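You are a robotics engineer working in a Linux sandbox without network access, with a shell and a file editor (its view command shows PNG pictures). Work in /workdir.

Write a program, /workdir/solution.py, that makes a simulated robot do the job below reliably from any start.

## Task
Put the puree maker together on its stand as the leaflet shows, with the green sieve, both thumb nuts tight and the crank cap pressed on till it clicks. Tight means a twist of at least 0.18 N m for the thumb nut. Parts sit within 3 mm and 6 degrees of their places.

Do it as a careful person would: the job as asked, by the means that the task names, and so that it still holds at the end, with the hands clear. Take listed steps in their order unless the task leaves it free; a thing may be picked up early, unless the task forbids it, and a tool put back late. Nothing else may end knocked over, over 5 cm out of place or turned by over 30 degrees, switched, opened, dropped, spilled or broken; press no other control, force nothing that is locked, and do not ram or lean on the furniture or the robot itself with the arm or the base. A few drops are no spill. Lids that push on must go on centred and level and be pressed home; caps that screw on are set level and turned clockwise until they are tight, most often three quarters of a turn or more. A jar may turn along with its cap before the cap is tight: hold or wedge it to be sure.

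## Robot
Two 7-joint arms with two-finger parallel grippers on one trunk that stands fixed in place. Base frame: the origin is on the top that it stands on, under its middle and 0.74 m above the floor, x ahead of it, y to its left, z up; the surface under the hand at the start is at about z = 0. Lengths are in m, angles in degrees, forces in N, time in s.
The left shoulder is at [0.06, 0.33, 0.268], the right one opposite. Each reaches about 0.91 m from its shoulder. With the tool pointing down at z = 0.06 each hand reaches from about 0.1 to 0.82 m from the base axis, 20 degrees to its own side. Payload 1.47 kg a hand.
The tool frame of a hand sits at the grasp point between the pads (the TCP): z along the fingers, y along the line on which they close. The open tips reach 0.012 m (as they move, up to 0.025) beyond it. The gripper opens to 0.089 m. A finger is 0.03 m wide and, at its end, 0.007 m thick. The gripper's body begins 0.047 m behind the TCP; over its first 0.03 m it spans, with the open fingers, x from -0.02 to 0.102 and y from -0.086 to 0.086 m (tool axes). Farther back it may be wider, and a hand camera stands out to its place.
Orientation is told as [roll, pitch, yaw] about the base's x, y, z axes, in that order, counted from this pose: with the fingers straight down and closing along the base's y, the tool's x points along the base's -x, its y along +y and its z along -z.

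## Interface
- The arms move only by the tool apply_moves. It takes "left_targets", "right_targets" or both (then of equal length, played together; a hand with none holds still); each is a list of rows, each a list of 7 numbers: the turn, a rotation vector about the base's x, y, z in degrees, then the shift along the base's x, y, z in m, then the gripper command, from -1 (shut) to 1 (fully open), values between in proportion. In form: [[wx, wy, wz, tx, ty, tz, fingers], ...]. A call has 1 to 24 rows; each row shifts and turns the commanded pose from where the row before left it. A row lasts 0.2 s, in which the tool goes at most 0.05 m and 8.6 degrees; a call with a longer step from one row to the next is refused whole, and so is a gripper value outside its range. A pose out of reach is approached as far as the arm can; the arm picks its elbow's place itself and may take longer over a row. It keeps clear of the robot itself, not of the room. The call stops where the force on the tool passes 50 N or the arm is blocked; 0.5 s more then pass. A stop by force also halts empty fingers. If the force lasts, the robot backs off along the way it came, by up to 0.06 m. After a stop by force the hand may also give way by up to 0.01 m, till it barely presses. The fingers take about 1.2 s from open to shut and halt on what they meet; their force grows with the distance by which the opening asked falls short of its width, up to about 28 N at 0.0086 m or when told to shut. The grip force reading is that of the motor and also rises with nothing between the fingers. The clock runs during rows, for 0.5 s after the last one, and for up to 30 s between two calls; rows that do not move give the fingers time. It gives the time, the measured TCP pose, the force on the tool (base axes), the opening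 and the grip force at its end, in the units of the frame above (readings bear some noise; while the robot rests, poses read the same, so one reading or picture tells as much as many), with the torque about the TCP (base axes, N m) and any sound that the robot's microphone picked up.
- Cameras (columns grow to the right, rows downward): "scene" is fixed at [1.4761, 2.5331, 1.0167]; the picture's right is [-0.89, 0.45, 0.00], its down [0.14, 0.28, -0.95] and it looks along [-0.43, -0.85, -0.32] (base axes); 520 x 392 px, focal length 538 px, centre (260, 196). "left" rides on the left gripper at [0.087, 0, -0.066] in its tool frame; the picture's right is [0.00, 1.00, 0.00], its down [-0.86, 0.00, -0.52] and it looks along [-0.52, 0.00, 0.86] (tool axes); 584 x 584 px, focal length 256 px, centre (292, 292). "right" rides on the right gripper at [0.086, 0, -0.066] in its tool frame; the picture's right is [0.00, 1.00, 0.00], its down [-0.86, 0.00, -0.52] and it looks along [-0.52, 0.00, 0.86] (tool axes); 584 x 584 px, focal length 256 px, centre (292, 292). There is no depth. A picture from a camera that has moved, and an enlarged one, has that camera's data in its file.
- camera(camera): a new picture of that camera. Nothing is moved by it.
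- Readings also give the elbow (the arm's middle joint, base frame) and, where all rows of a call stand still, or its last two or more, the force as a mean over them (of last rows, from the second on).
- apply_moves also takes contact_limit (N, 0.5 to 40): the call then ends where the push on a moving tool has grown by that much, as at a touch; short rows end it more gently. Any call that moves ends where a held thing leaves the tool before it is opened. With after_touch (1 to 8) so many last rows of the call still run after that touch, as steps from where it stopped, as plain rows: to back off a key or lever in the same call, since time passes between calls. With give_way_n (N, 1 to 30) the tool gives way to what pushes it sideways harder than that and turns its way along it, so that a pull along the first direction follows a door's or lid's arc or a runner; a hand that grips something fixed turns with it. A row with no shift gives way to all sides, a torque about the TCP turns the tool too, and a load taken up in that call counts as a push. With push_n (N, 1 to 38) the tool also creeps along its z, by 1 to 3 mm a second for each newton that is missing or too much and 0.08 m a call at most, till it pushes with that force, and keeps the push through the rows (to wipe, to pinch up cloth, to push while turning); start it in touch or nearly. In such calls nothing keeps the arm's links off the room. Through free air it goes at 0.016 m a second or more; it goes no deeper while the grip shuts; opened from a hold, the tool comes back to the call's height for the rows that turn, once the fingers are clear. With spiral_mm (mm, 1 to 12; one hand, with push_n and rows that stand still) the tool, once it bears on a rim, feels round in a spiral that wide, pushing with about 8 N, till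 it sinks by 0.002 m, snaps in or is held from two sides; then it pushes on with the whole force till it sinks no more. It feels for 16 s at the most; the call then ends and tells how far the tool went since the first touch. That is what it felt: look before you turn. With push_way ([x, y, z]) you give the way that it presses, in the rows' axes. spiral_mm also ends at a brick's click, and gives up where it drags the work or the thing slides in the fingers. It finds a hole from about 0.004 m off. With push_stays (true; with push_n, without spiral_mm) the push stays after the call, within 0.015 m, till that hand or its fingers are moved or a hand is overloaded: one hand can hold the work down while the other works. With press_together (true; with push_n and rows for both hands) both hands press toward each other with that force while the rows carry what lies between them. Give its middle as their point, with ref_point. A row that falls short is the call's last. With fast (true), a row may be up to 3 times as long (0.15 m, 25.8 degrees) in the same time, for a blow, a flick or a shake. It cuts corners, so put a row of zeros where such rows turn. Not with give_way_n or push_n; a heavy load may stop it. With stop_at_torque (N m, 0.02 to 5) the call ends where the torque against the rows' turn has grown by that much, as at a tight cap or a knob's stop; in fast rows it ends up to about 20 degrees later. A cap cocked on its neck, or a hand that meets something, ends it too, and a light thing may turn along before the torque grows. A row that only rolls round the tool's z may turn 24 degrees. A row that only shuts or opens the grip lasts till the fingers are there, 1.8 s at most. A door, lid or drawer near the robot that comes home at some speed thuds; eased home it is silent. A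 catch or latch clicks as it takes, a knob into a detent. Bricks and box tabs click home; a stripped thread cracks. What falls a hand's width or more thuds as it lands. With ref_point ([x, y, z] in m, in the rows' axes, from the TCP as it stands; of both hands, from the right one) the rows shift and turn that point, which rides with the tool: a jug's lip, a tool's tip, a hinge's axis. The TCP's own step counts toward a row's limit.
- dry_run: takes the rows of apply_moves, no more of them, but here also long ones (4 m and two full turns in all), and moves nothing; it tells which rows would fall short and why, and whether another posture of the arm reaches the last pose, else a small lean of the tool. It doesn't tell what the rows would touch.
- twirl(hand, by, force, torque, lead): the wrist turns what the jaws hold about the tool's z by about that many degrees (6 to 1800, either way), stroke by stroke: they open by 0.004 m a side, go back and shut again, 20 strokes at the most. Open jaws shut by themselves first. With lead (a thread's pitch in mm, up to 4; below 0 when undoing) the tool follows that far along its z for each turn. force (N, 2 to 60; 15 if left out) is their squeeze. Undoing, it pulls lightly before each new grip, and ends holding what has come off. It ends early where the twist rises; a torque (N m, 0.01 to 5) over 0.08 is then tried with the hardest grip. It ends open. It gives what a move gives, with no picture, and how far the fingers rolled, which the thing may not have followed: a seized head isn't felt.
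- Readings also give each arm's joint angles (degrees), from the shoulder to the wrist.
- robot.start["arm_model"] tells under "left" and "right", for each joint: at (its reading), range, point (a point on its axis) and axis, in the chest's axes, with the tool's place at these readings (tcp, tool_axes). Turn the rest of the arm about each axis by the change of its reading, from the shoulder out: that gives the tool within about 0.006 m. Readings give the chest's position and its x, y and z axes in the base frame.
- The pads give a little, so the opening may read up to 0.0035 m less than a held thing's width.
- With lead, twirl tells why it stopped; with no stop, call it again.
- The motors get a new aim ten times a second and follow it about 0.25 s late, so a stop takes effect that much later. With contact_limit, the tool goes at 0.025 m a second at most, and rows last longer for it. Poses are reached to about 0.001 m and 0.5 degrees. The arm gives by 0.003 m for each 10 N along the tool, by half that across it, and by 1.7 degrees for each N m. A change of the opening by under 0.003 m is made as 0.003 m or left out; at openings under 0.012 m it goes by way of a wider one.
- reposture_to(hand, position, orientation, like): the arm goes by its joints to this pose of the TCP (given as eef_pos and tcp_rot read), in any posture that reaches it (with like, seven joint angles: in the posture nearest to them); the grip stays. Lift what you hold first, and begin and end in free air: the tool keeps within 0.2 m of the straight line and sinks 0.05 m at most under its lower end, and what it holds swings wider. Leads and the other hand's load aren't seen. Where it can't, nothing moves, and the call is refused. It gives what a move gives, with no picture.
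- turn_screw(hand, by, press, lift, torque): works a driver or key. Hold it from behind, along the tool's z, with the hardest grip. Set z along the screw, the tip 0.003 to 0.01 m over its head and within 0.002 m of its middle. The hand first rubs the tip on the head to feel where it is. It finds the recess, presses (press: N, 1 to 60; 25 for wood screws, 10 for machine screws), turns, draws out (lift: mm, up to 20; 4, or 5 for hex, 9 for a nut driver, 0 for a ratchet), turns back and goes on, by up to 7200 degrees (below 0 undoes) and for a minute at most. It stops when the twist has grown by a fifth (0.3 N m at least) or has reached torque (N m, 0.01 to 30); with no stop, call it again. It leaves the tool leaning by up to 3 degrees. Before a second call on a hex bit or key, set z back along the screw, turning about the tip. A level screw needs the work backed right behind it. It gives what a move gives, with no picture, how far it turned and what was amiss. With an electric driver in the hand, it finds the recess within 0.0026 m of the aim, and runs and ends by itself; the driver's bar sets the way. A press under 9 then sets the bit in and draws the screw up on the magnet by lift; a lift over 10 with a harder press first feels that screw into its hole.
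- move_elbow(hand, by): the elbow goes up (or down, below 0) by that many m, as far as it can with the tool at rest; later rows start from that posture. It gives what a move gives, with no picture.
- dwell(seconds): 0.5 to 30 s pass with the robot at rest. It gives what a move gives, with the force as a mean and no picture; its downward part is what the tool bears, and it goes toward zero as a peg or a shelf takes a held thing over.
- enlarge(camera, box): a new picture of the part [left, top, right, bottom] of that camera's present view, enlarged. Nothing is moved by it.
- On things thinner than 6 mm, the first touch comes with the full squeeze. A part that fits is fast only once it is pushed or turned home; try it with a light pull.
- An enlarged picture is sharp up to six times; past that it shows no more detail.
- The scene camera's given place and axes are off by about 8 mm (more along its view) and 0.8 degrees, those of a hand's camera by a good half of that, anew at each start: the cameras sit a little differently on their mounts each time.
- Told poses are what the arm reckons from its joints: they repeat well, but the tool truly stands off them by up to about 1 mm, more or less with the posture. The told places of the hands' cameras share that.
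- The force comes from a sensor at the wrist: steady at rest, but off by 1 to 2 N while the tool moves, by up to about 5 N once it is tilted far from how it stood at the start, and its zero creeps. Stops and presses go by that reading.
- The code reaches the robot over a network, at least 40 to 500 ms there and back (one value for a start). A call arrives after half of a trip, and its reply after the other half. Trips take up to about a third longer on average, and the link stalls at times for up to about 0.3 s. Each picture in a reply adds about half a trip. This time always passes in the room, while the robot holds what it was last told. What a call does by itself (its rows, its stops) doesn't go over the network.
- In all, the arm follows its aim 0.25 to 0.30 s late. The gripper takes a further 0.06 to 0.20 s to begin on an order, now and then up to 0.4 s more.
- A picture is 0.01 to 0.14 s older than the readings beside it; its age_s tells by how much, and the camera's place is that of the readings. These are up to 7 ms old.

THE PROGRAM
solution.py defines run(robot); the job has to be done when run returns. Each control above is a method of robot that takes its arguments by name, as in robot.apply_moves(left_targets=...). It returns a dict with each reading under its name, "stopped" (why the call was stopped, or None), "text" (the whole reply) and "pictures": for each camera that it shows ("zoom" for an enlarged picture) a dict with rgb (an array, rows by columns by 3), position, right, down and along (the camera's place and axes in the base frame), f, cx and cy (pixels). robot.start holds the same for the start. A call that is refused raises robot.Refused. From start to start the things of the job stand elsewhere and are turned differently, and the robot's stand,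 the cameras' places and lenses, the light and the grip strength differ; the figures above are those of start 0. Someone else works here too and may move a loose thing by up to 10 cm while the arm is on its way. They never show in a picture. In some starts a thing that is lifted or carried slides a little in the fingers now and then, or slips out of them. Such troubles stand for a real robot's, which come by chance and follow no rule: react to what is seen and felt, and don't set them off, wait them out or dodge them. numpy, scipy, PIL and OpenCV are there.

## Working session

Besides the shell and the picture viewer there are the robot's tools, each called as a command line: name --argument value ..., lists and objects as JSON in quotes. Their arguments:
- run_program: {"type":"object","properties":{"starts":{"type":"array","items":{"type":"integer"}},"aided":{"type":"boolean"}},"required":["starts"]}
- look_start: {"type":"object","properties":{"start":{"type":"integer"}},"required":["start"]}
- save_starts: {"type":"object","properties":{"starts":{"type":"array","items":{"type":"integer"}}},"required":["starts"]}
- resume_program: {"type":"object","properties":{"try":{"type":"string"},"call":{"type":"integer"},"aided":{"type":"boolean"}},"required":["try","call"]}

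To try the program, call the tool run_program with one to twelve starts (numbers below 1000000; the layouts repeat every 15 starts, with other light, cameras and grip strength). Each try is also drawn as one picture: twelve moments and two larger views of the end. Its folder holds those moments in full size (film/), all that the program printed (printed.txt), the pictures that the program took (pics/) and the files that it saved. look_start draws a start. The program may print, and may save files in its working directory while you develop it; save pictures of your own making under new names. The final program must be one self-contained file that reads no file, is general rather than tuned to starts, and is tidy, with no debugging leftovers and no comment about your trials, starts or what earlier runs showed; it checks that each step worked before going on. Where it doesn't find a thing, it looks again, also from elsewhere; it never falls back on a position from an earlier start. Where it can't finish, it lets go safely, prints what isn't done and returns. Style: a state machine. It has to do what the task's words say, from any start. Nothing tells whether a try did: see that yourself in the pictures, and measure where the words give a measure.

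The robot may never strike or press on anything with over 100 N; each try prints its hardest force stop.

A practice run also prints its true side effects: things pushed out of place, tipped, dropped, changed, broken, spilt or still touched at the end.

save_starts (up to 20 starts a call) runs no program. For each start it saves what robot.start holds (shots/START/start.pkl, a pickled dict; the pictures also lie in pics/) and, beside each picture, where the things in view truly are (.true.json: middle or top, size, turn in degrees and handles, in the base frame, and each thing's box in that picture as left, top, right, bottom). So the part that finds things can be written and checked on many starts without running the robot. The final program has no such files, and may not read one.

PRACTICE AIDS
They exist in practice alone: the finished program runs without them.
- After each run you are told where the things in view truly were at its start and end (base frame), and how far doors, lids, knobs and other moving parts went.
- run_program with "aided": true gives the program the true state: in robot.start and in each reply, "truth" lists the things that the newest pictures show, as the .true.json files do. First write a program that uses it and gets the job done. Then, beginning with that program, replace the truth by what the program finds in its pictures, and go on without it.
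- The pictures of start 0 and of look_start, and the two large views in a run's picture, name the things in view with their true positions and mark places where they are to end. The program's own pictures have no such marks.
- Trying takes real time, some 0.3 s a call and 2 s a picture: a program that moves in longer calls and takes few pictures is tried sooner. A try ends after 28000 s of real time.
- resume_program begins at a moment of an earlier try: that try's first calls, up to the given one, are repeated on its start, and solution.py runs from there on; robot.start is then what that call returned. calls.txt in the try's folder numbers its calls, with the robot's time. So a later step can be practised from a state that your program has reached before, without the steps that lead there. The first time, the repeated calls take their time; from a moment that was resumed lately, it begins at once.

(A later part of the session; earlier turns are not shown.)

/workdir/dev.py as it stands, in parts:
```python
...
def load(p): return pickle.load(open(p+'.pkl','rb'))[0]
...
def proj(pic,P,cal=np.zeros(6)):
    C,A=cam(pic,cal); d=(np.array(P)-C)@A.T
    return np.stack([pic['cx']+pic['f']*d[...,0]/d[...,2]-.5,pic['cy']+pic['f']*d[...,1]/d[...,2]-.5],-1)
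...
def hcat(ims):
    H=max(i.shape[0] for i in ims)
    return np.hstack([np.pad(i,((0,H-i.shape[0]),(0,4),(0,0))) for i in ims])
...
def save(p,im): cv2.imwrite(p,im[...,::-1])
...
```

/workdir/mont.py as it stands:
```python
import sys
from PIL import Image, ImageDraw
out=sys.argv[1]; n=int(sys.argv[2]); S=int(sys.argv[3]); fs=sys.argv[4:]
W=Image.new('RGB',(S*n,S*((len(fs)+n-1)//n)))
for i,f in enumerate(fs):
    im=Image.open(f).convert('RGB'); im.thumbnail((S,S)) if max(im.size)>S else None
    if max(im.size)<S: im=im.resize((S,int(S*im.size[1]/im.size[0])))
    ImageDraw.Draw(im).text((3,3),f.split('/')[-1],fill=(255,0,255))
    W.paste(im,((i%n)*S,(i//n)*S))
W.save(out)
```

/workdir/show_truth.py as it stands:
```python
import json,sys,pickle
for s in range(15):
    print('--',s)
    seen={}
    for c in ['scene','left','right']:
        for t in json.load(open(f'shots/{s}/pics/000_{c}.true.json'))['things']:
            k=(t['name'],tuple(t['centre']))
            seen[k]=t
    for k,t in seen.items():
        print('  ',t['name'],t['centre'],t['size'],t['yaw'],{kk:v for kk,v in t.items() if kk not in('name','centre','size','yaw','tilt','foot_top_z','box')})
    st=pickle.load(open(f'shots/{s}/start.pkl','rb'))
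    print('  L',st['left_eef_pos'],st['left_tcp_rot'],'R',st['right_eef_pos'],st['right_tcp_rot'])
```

View /workdir/tmp/a.png

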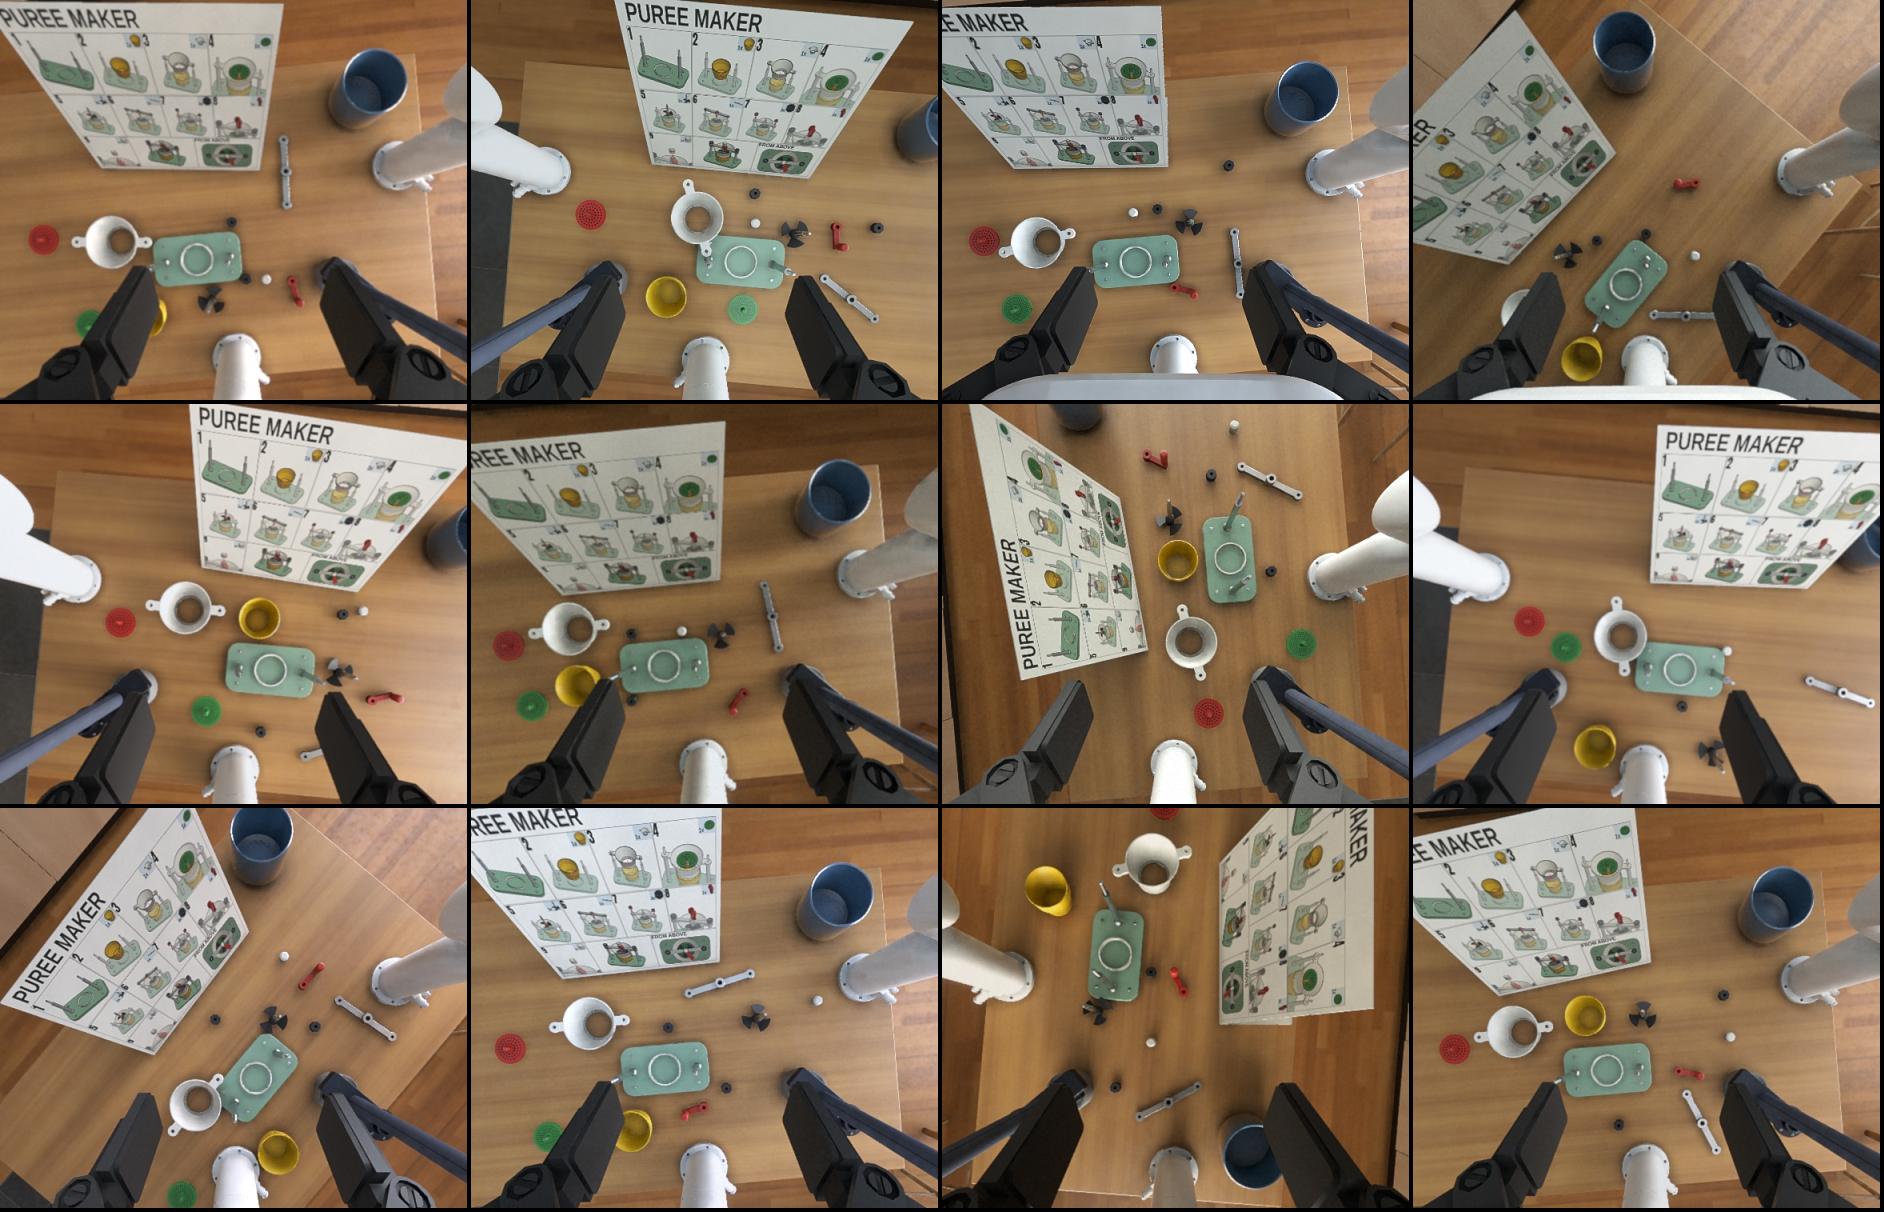

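```bash
cd /workdir && python3 show_truth.py 2>/dev/null | sed -n '/^-- 13/,/^-- 14/p'; python3 -c "
import pickle;print(pickle.load(open('tmp/p13.pkl','rb')))"; cat g3.py; cat shots/13/pics/000_left.true.json | head -c 900; ls runs/006_start0/film runs/006_start0/pics; cat runs/006_start0/calls.txt | cut -c1-250 | head -8
```

```text
-- 13
   puree bowl [0.093, 0.167, 0.026] [0.1, 0.098, 0.052] 174.0 {}
   puree hopper [0.353, 0.301, 0.025] [0.196, 0.128, 0.05] -87.0 {}
   fine sieve [0.213, 0.404, 0.009] [0.082, 0.082, 0.018] 91.0 {}
   puree paddle [0.312, -0.139, 0.044] [0.075, 0.072, 0.088] 149.0 {}
   bridge bar [0.179, -0.118, 0.008] [0.194, 0.025, 0.016] 80.0 {}
   puree crank [0.396, 0.124, 0.02] [0.073, 0.025, 0.04] -33.0 {}
   thumb nut [0.077, -0.087, 0.009] [0.029, 0.029, 0.017] -70.0 {}
   thumb nut [0.46, -0.139, 0.009] [0.029, 0.029, 0.017] -78.0 {}
   crank cap [0.394, -0.303, 0.01] [0.023, 0.023, 0.019] 91.0 {}
   leaflet [0.572, 0.185, 0.133] [0.42, 0.193, 0.265] -89.0 {}
   coarse sieve [0.32, 0.515, 0.009] [0.082, 0.082, 0.018] -90.0 {}
  L [0.4122, 0.2108, 0.3088] [0.0, -0.1, 0.0] R [0.3753, -0.1097, 0.372] [0.0, 0.0, 0.1]
-- 14
{'pose': array([0.229835  , 0.10499999, 1.57425989]), 'R': array([-0.00041521, -0.00014592,  0.00952251,  0.00179954,  0.00032649,
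        0.00103512]), 'L': array([ 0.00237456, -0.00425887, -0.00315869,  0.00172265,  0.00052397,
       -0.00715386]), 'a': array(0.11479741), 'b': array(0.06480175), 'zp': array(0.012), 'ro': array(0.04219623), 'ri': array(0.03804132), 'zr': array(0.01756563), 'rs': array(0.00419761), 'sx': array(0.0850626), 'sy': array(0.04199763), 'zs': array(0.01341374), 'rsh': array(0.00736883), 'px': array(0.08491383), 'zsh': array(0.11167364)}
from dev import *
p=pickle.load(open('tmp/p13.pkl','rb')); cR,cL=p['R'],p['L']
a=lambda n:load('runs/003_start13/'+n); b=lambda n:load('runs/004_start13/'+n)
X,Y,Z=np.eye(3)
def side(pic,cal,xy,rx,rz,res,grid=.005):
    C,_=cam(pic,cal); d=np.r_[np.array(xy)-C[:2],0]; d/=np.linalg.norm(d)
    return ortho(pic,[*xy,0],np.cross(d,Z),Z,(-rx,rx),rz,res,cal,grid)
def top(pic,cal,xy,z,r,res,grid=.005,yaw=0,ry=None):
    c,s=np.cos(np.radians(yaw)),np.sin(np.radians(yaw)); ry=ry or r
    return ortho(pic,[*xy,z],[c,s,0],[-s,c,0],(-r,r),(-ry,ry),res,cal,grid)
if __name__=='__main__':
    print('paddle tip',tri([(a('paddle_top'),(843-584,879-584),cR),(a('paddle_s'),(1428-1168,1060-584),cR)]))
    print('nut',tri([(a('nut_top'),(874-584,1450-1168),cR),(a('nut_s'),(283,1503-1168),cR)]))
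    print('cap',tri([(a('cap_top'),(1445-1168,300),cR),(a('cap_s'),(1431-1168,1546-1168),cR)]))
    print('crank hub',tri([(a('crank_top'),(220,713-584),cR),(b('crank_s2'),((816-480)*584/480,(717-480)*584/480),cR)]))
    print('bar hub',tri([(a('bar_top2'),(857-584,294),cR),(b('bar_s2'),(234*584/480,(795-480)*584/480),cR)]))
    print('bar end',tri([(a('bar_top'),(503,296),cR),(b('bar_s2'),(82*584/480,(809-480)*584/480),cR)]))
    print('sieve pin',tri([(a('sieve_top'),(1443-1168,898-584),cL),(a('sieve_s'),(280,1483-1168),cL),(b('sieve_s2'),(228*584/480,(1214-960)*584/480),cL)]))
    print('hop ear',tri([(a('hop_top'),(520,869-584),cL),(b('hop_s2'),((1582-1440)*584/480,(691-480)*584/480),cL)]))
    print('stud',tri([(b('st0'),(634-588,355),cR),(a('post_s'),(1474-1168,575),cR),(a('stand_top'),(79,268),cR)]))
{"time_s": 0.0, "things": [{"name": "puree bowl", "centre": [0.093, 0.167, 0.026], "size": [0.1, 0.098, 0.052], "yaw": 174.0, "tilt": 0, "foot_top_z": [0.0, 0.052]}, {"name": "puree hopper", "centre": [0.353, 0.301, 0.025], "size": [0.196, 0.128, 0.05], "yaw": -87.0, "tilt": 0, "foot_top_z": [0.0, 0.05], "box": [282, 98, 452, 221]}, {"name": "fine sieve", "centre": [0.213, 0.404, 0.009], "size": [0.082, 0.082, 0.018], "yaw": 91.0, "tilt": 0, "foot_top_z": [0.0, 0.018], "box": [432, 0, 516, 65]}, {"name": "puree paddle", "centre": [0.312, -0.139, 0.044], "size": [0.075, 0.072, 0.088], "yaw": 149.0, "tilt": 0, "foot_top_z": [0.0, 0.088], "box": [0, 92, 36, 159]}, {"name": "bridge bar", "centre": [0.179, -0.118, 0.008], "size": [0.194, 0.025, 0.016], "yaw": 80.0, "tilt": 0, "foot_top_z": [0.0, 0.016]}, {"name": "puree crank", "centre": [0.396, 0.124, 0.02], "size": [0.073, 0.025, 0.04], "yaruns/006_start0/film:
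00_0s.png
01_0s.png
02_8s.png
03_8s.png
04_8s.png
05_14s.png
06_14s.png
07_19s.png
08_19s.png
09_19s.png
10_22s.png
11_22s.png

runs/006_start0/pics:
000_left.json
000_left.png
000_right.json
000_right.png
000_scene.json
000_scene.png
005_left.json
005_left.png
007_left.json
007_left.png
009_left.json
009_left.png
013_right.json
013_right.png
016_right.json
016_right.png
018_right.json
018_right.png
1 1.2 s apply_moves
2 4.6 s reposture_to
3 8.1 s reposture_to
4 8.2 s camera
5 10.1 s reposture_to
6 10.1 s camera
7 12.0 s reposture_to
8 12.1 s camera
```

View /workdir/runs/004_start13/film.png

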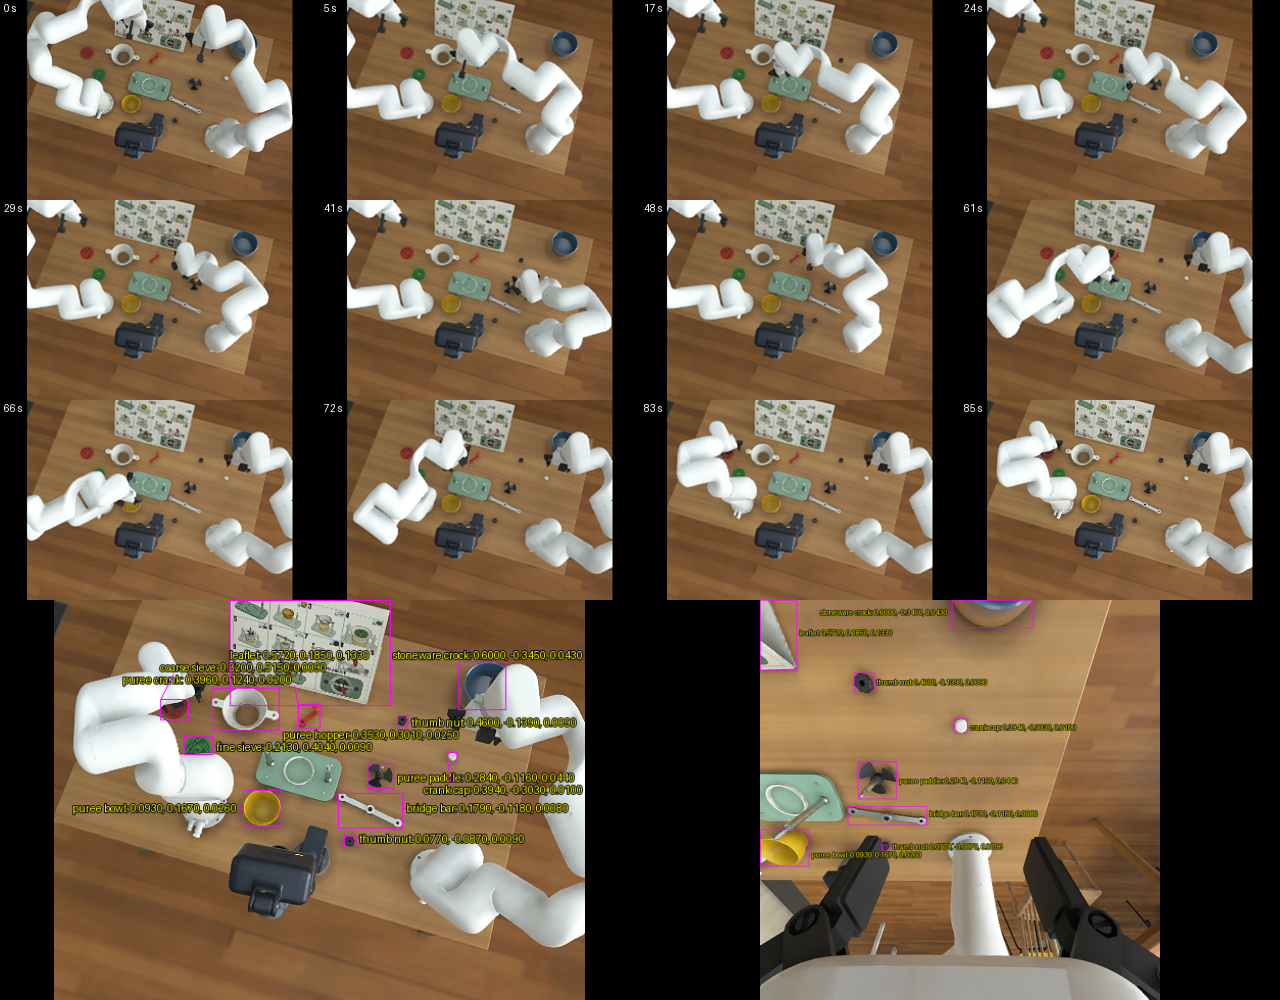

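```bash
cd /workdir && cat > c1.py <<'E'
import pickle,json,glob
from dev import *
def truth(s):
    T={}
    for f in glob.glob(f'shots/{s%15}/pics/000_*.true.json'):
        for t in json.load(open(f))['things']: T[(t['name'],tuple(t['centre']))]=t
    return list(T.values())
if __name__=='__main__':
  for s in range(12):
    S=pickle.load(open(f'runs/006_start{s}/survey.pkl','rb'))
    for k in (0,3):
        pic=S[k][1]; im=pic['rgb'].astype(float)
        g=np.stack(np.meshgrid(np.arange(.1,.5,.01),np.arange(-.4,.4,.01),[0.]),-1).reshape(-1,3)
        uv=proj(pic,g).round().astype(int); ok=(uv>=0).all(1)&(uv[:,0]<584)&(uv[:,1]<480)
        c=im[uv[ok,1],uv[ok,0]]; w=c[(c[:,0]>c[:,1]*1.1)&(c[:,1]>c[:,2]*1.1)]; wood=np.median(w,0)
        lf=[t for t in truth(s) if t['name']=='leaflet'][0]
        u,v=proj(pic,lf['centre']).astype(int); p=im[max(v-25,0):v+25,max(u-25,0):u+25].reshape(-1,3)
        paper=np.percentile(p,75,axis=0) if len(p) else np.ones(3)
        print(s,k,wood,np.round(np.log(wood/wood[1]),2)[[0,2]],'paper',paper,np.round(np.log(paper/paper[1])-np.log(wood/wood[1]),2)[[0,2]],round(pic['f']))
E
python3 c1.py
```

```text
0 0 [149. 108.  70.] [ 0.32 -0.43] paper [188. 184. 175.] [-0.3   0.38] 256
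0 3 [150. 114.  75.] [ 0.27 -0.42] paper [189. 192. 185.] [-0.29  0.38] 256
1 0 [133. 102.  68.] [ 0.27 -0.41] paper [173. 176. 169.] [-0.28  0.36] 256
1 3 [147. 118.  78.] [ 0.22 -0.41] paper [189. 196. 192.] [-0.26  0.39] 256
2 0 [140. 108.  74.] [ 0.26 -0.38] paper [171. 177. 176.] [-0.29  0.37] 256
2 3 [139. 109.  74.] [ 0.24 -0.39] paper [175. 183. 183.] [-0.29  0.39] 256
3 0 [130.  99.  64.] [ 0.27 -0.44] paper [151. 154. 146.] [-0.29  0.38] 256
3 3 [169. 133.  85.] [ 0.24 -0.45] paper [200. 205. 195.] [-0.26  0.4 ] 256
4 0 [124.  88.  53.] [ 0.34 -0.51] paper [191. 181. 167.] [-0.29  0.43] 256
4 3 [150. 110.  71.] [ 0.31 -0.44] paper [222. 218. 211.] [-0.29  0.41] 256
5 0 [122.  91.  57.] [ 0.29 -0.47] paper [163. 162. 150.] [-0.29  0.39] 256
5 3 [130.  96.  59.] [ 0.3  -0.49] paper [166. 162. 150.] [-0.28  0.41] 256
6 0 [135. 101.  64.] [ 0.29 -0.46] paper [208. 208. 195.] [-0.29  0.39] 256
6 3 [146. 110.  72.] [ 0.28 -0.42] paper [230. 232. 226.] [-0.29  0.4 ] 256
7 0 [139. 105.  73.] [ 0.28 -0.36] paper [212. 212. 209.] [-0.28  0.35] 256
7 3 [148. 113.  77.] [ 0.27 -0.38] paper [230. 229. 226.] [-0.27  0.37] 256Traceback (most recent call last):
  File "/workdir/c1.py", line 16, in <module>
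    lf=[t for t in truth(s) if t['name']=='leaflet'][0]
       ~~~~~~~~~~~~~~~~~~~~~~~~~~~~~~~~~~~~~~~~~~~~~^^^
IndexError: list index out of range
```

```bash
cd /workdir && cat > c2.py <<'E'
import pickle,json,glob
from dev import *
from c1 import truth
cv=np.full((900,900,3),30,np.uint8); cv2_=cv.copy()
tiles=[]
for s in range(12):
    S=pickle.load(open(f'runs/006_start{s}/survey.pkl','rb'))
    k=0 if s%3!=1 else 3
    pic=S[k][1]; im=pic['rgb'].astype(float)
    g=np.stack(np.meshgrid(np.arange(.1,.5,.01),np.arange(-.4,.4,.01),[0.]),-1).reshape(-1,3)
    uv=proj(pic,g).round().astype(int); ok=(uv>=0).all(1)&(uv[:,0]<584)&(uv[:,1]<480)
    c=im[uv[ok,1],uv[ok,0]]; w=c[(c[:,0]>c[:,1]*1.1)&(c[:,1]>c[:,2]*1.1)]; wood=np.median(w,0)
    bal=cv2.GaussianBlur(im,(0,0),.7)*np.array([147,110,74.5])/wood
    m=np.zeros((584,584),np.uint8)
    for t in truth(s):
        if t['name']=='leaflet': continue
        u,v=proj(pic,t['centre']).astype(int); cv2.circle(m,(int(u),int(v)),int(t['size'][0]*300+6),1,-1)
    u,v=proj(pic,[.3,.195*(1 if k==0 else -1),0]).astype(int); cv2.circle(m,(int(u),int(v)),50,1,-1)
    m[340:,:190]=0; m[340:,400:]=0; m[440:]=0
    p=bal[m>0]; L=np.log(p+8); a=L[:,0]-L[:,1]; b=L[:,2]-L[:,1]
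    x=(450+a*250).clip(0,899).astype(int); y=(300-b*250).clip(0,899).astype(int); cv[y,x]=p.clip(0,255)
    y2=(899-p.mean(1)*3).clip(0,899).astype(int); x2=(450+(a-b)*250).clip(0,899).astype(int); cv2_[y2,x2]=p.clip(0,255)
for k in np.arange(-1.5,1.6,.5):
    for c in(cv,cv2_): cv2.putText(c,str(k),(int(450+k*250),890),0,.5,(255,255,255))
    cv2.putText(cv,str(k),(0,int(300-k*250)),0,.5,(255,255,255))
for k in range(0,300,50): cv2.putText(cv2_,str(k),(0,899-3*k),0,.5,(255,255,255))
save('tmp/a.png',hcat([cv,cv2_]))
E
python3 c2.py
```

```text
(no output)
```

View /workdir/tmp/a.png

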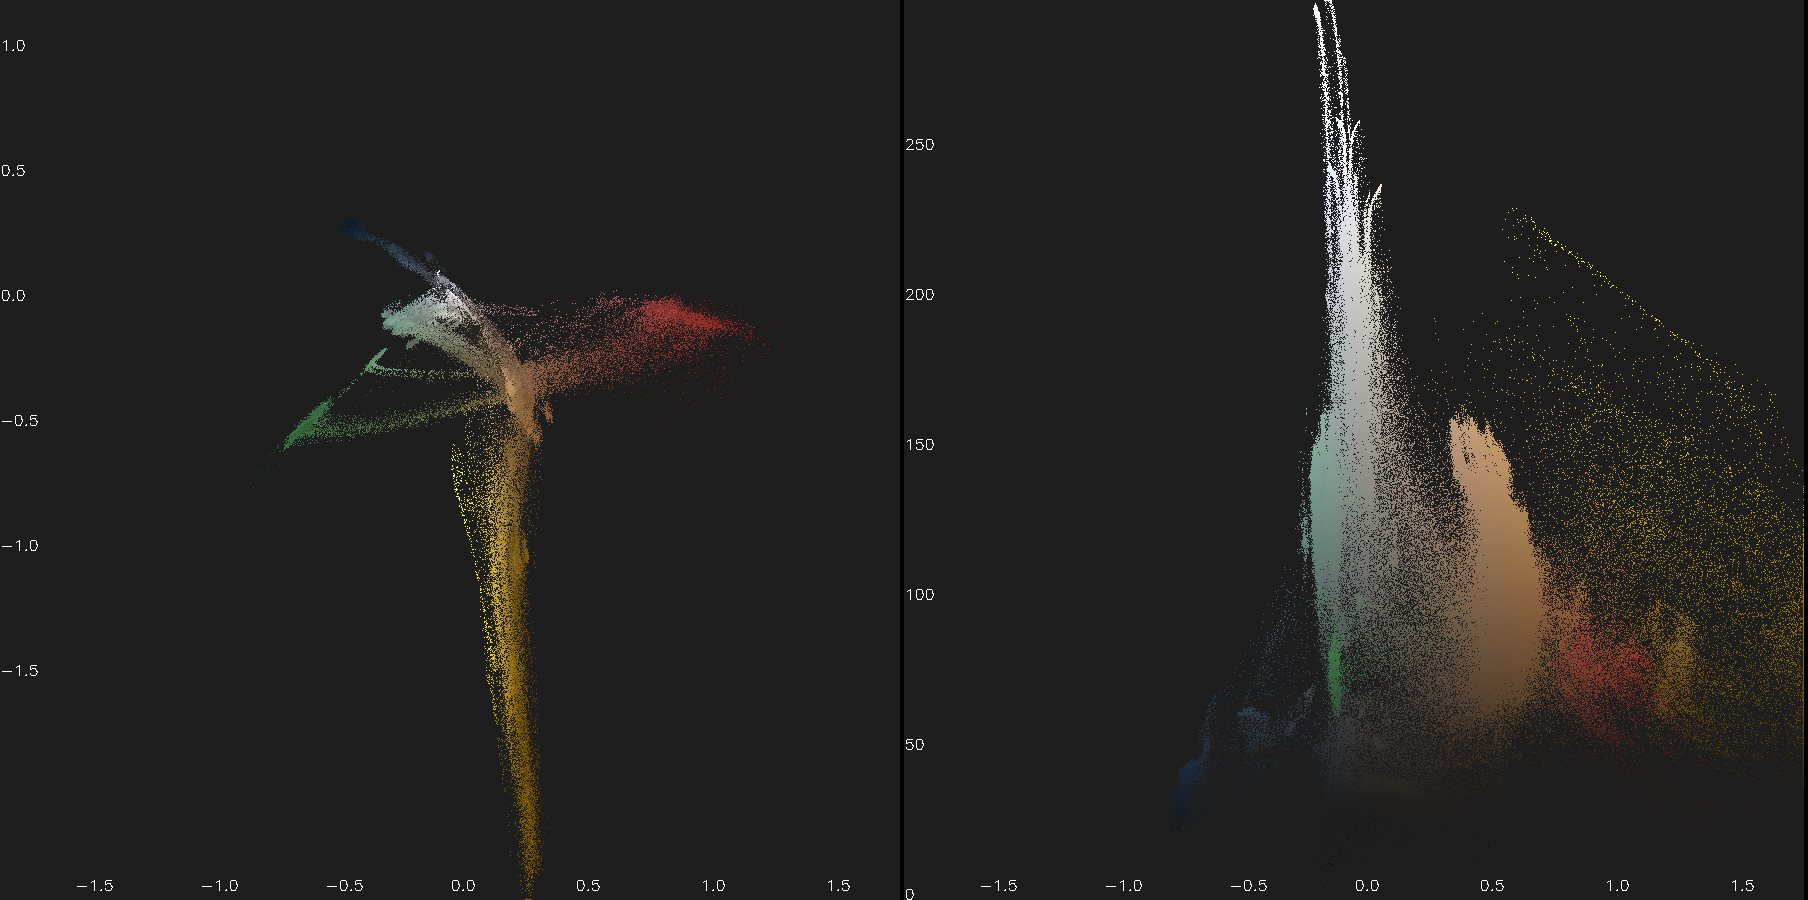

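```bash
cd /workdir && A=runs/003_start13; B=runs/004_start13; python3 mont.py tmp/a.png 5 380 $B/bowl_top.png $B/bowl_s.png $A/hop_top.png $B/hop_s2.png $A/sieve_top.png $B/sieve_s2.png $A/paddle_top.png $B/pad_s2.png $A/bar_top.png $B/bar_s2.png $A/nut_top.png $A/nut_s.png $A/crank_top.png $B/crank_s2.png $A/cap_top.png $A/cap_s.png $A/stand_top.png $B/st1.png $A/post_s.png $A/bar_top2.png
```

```text
(no output)
```

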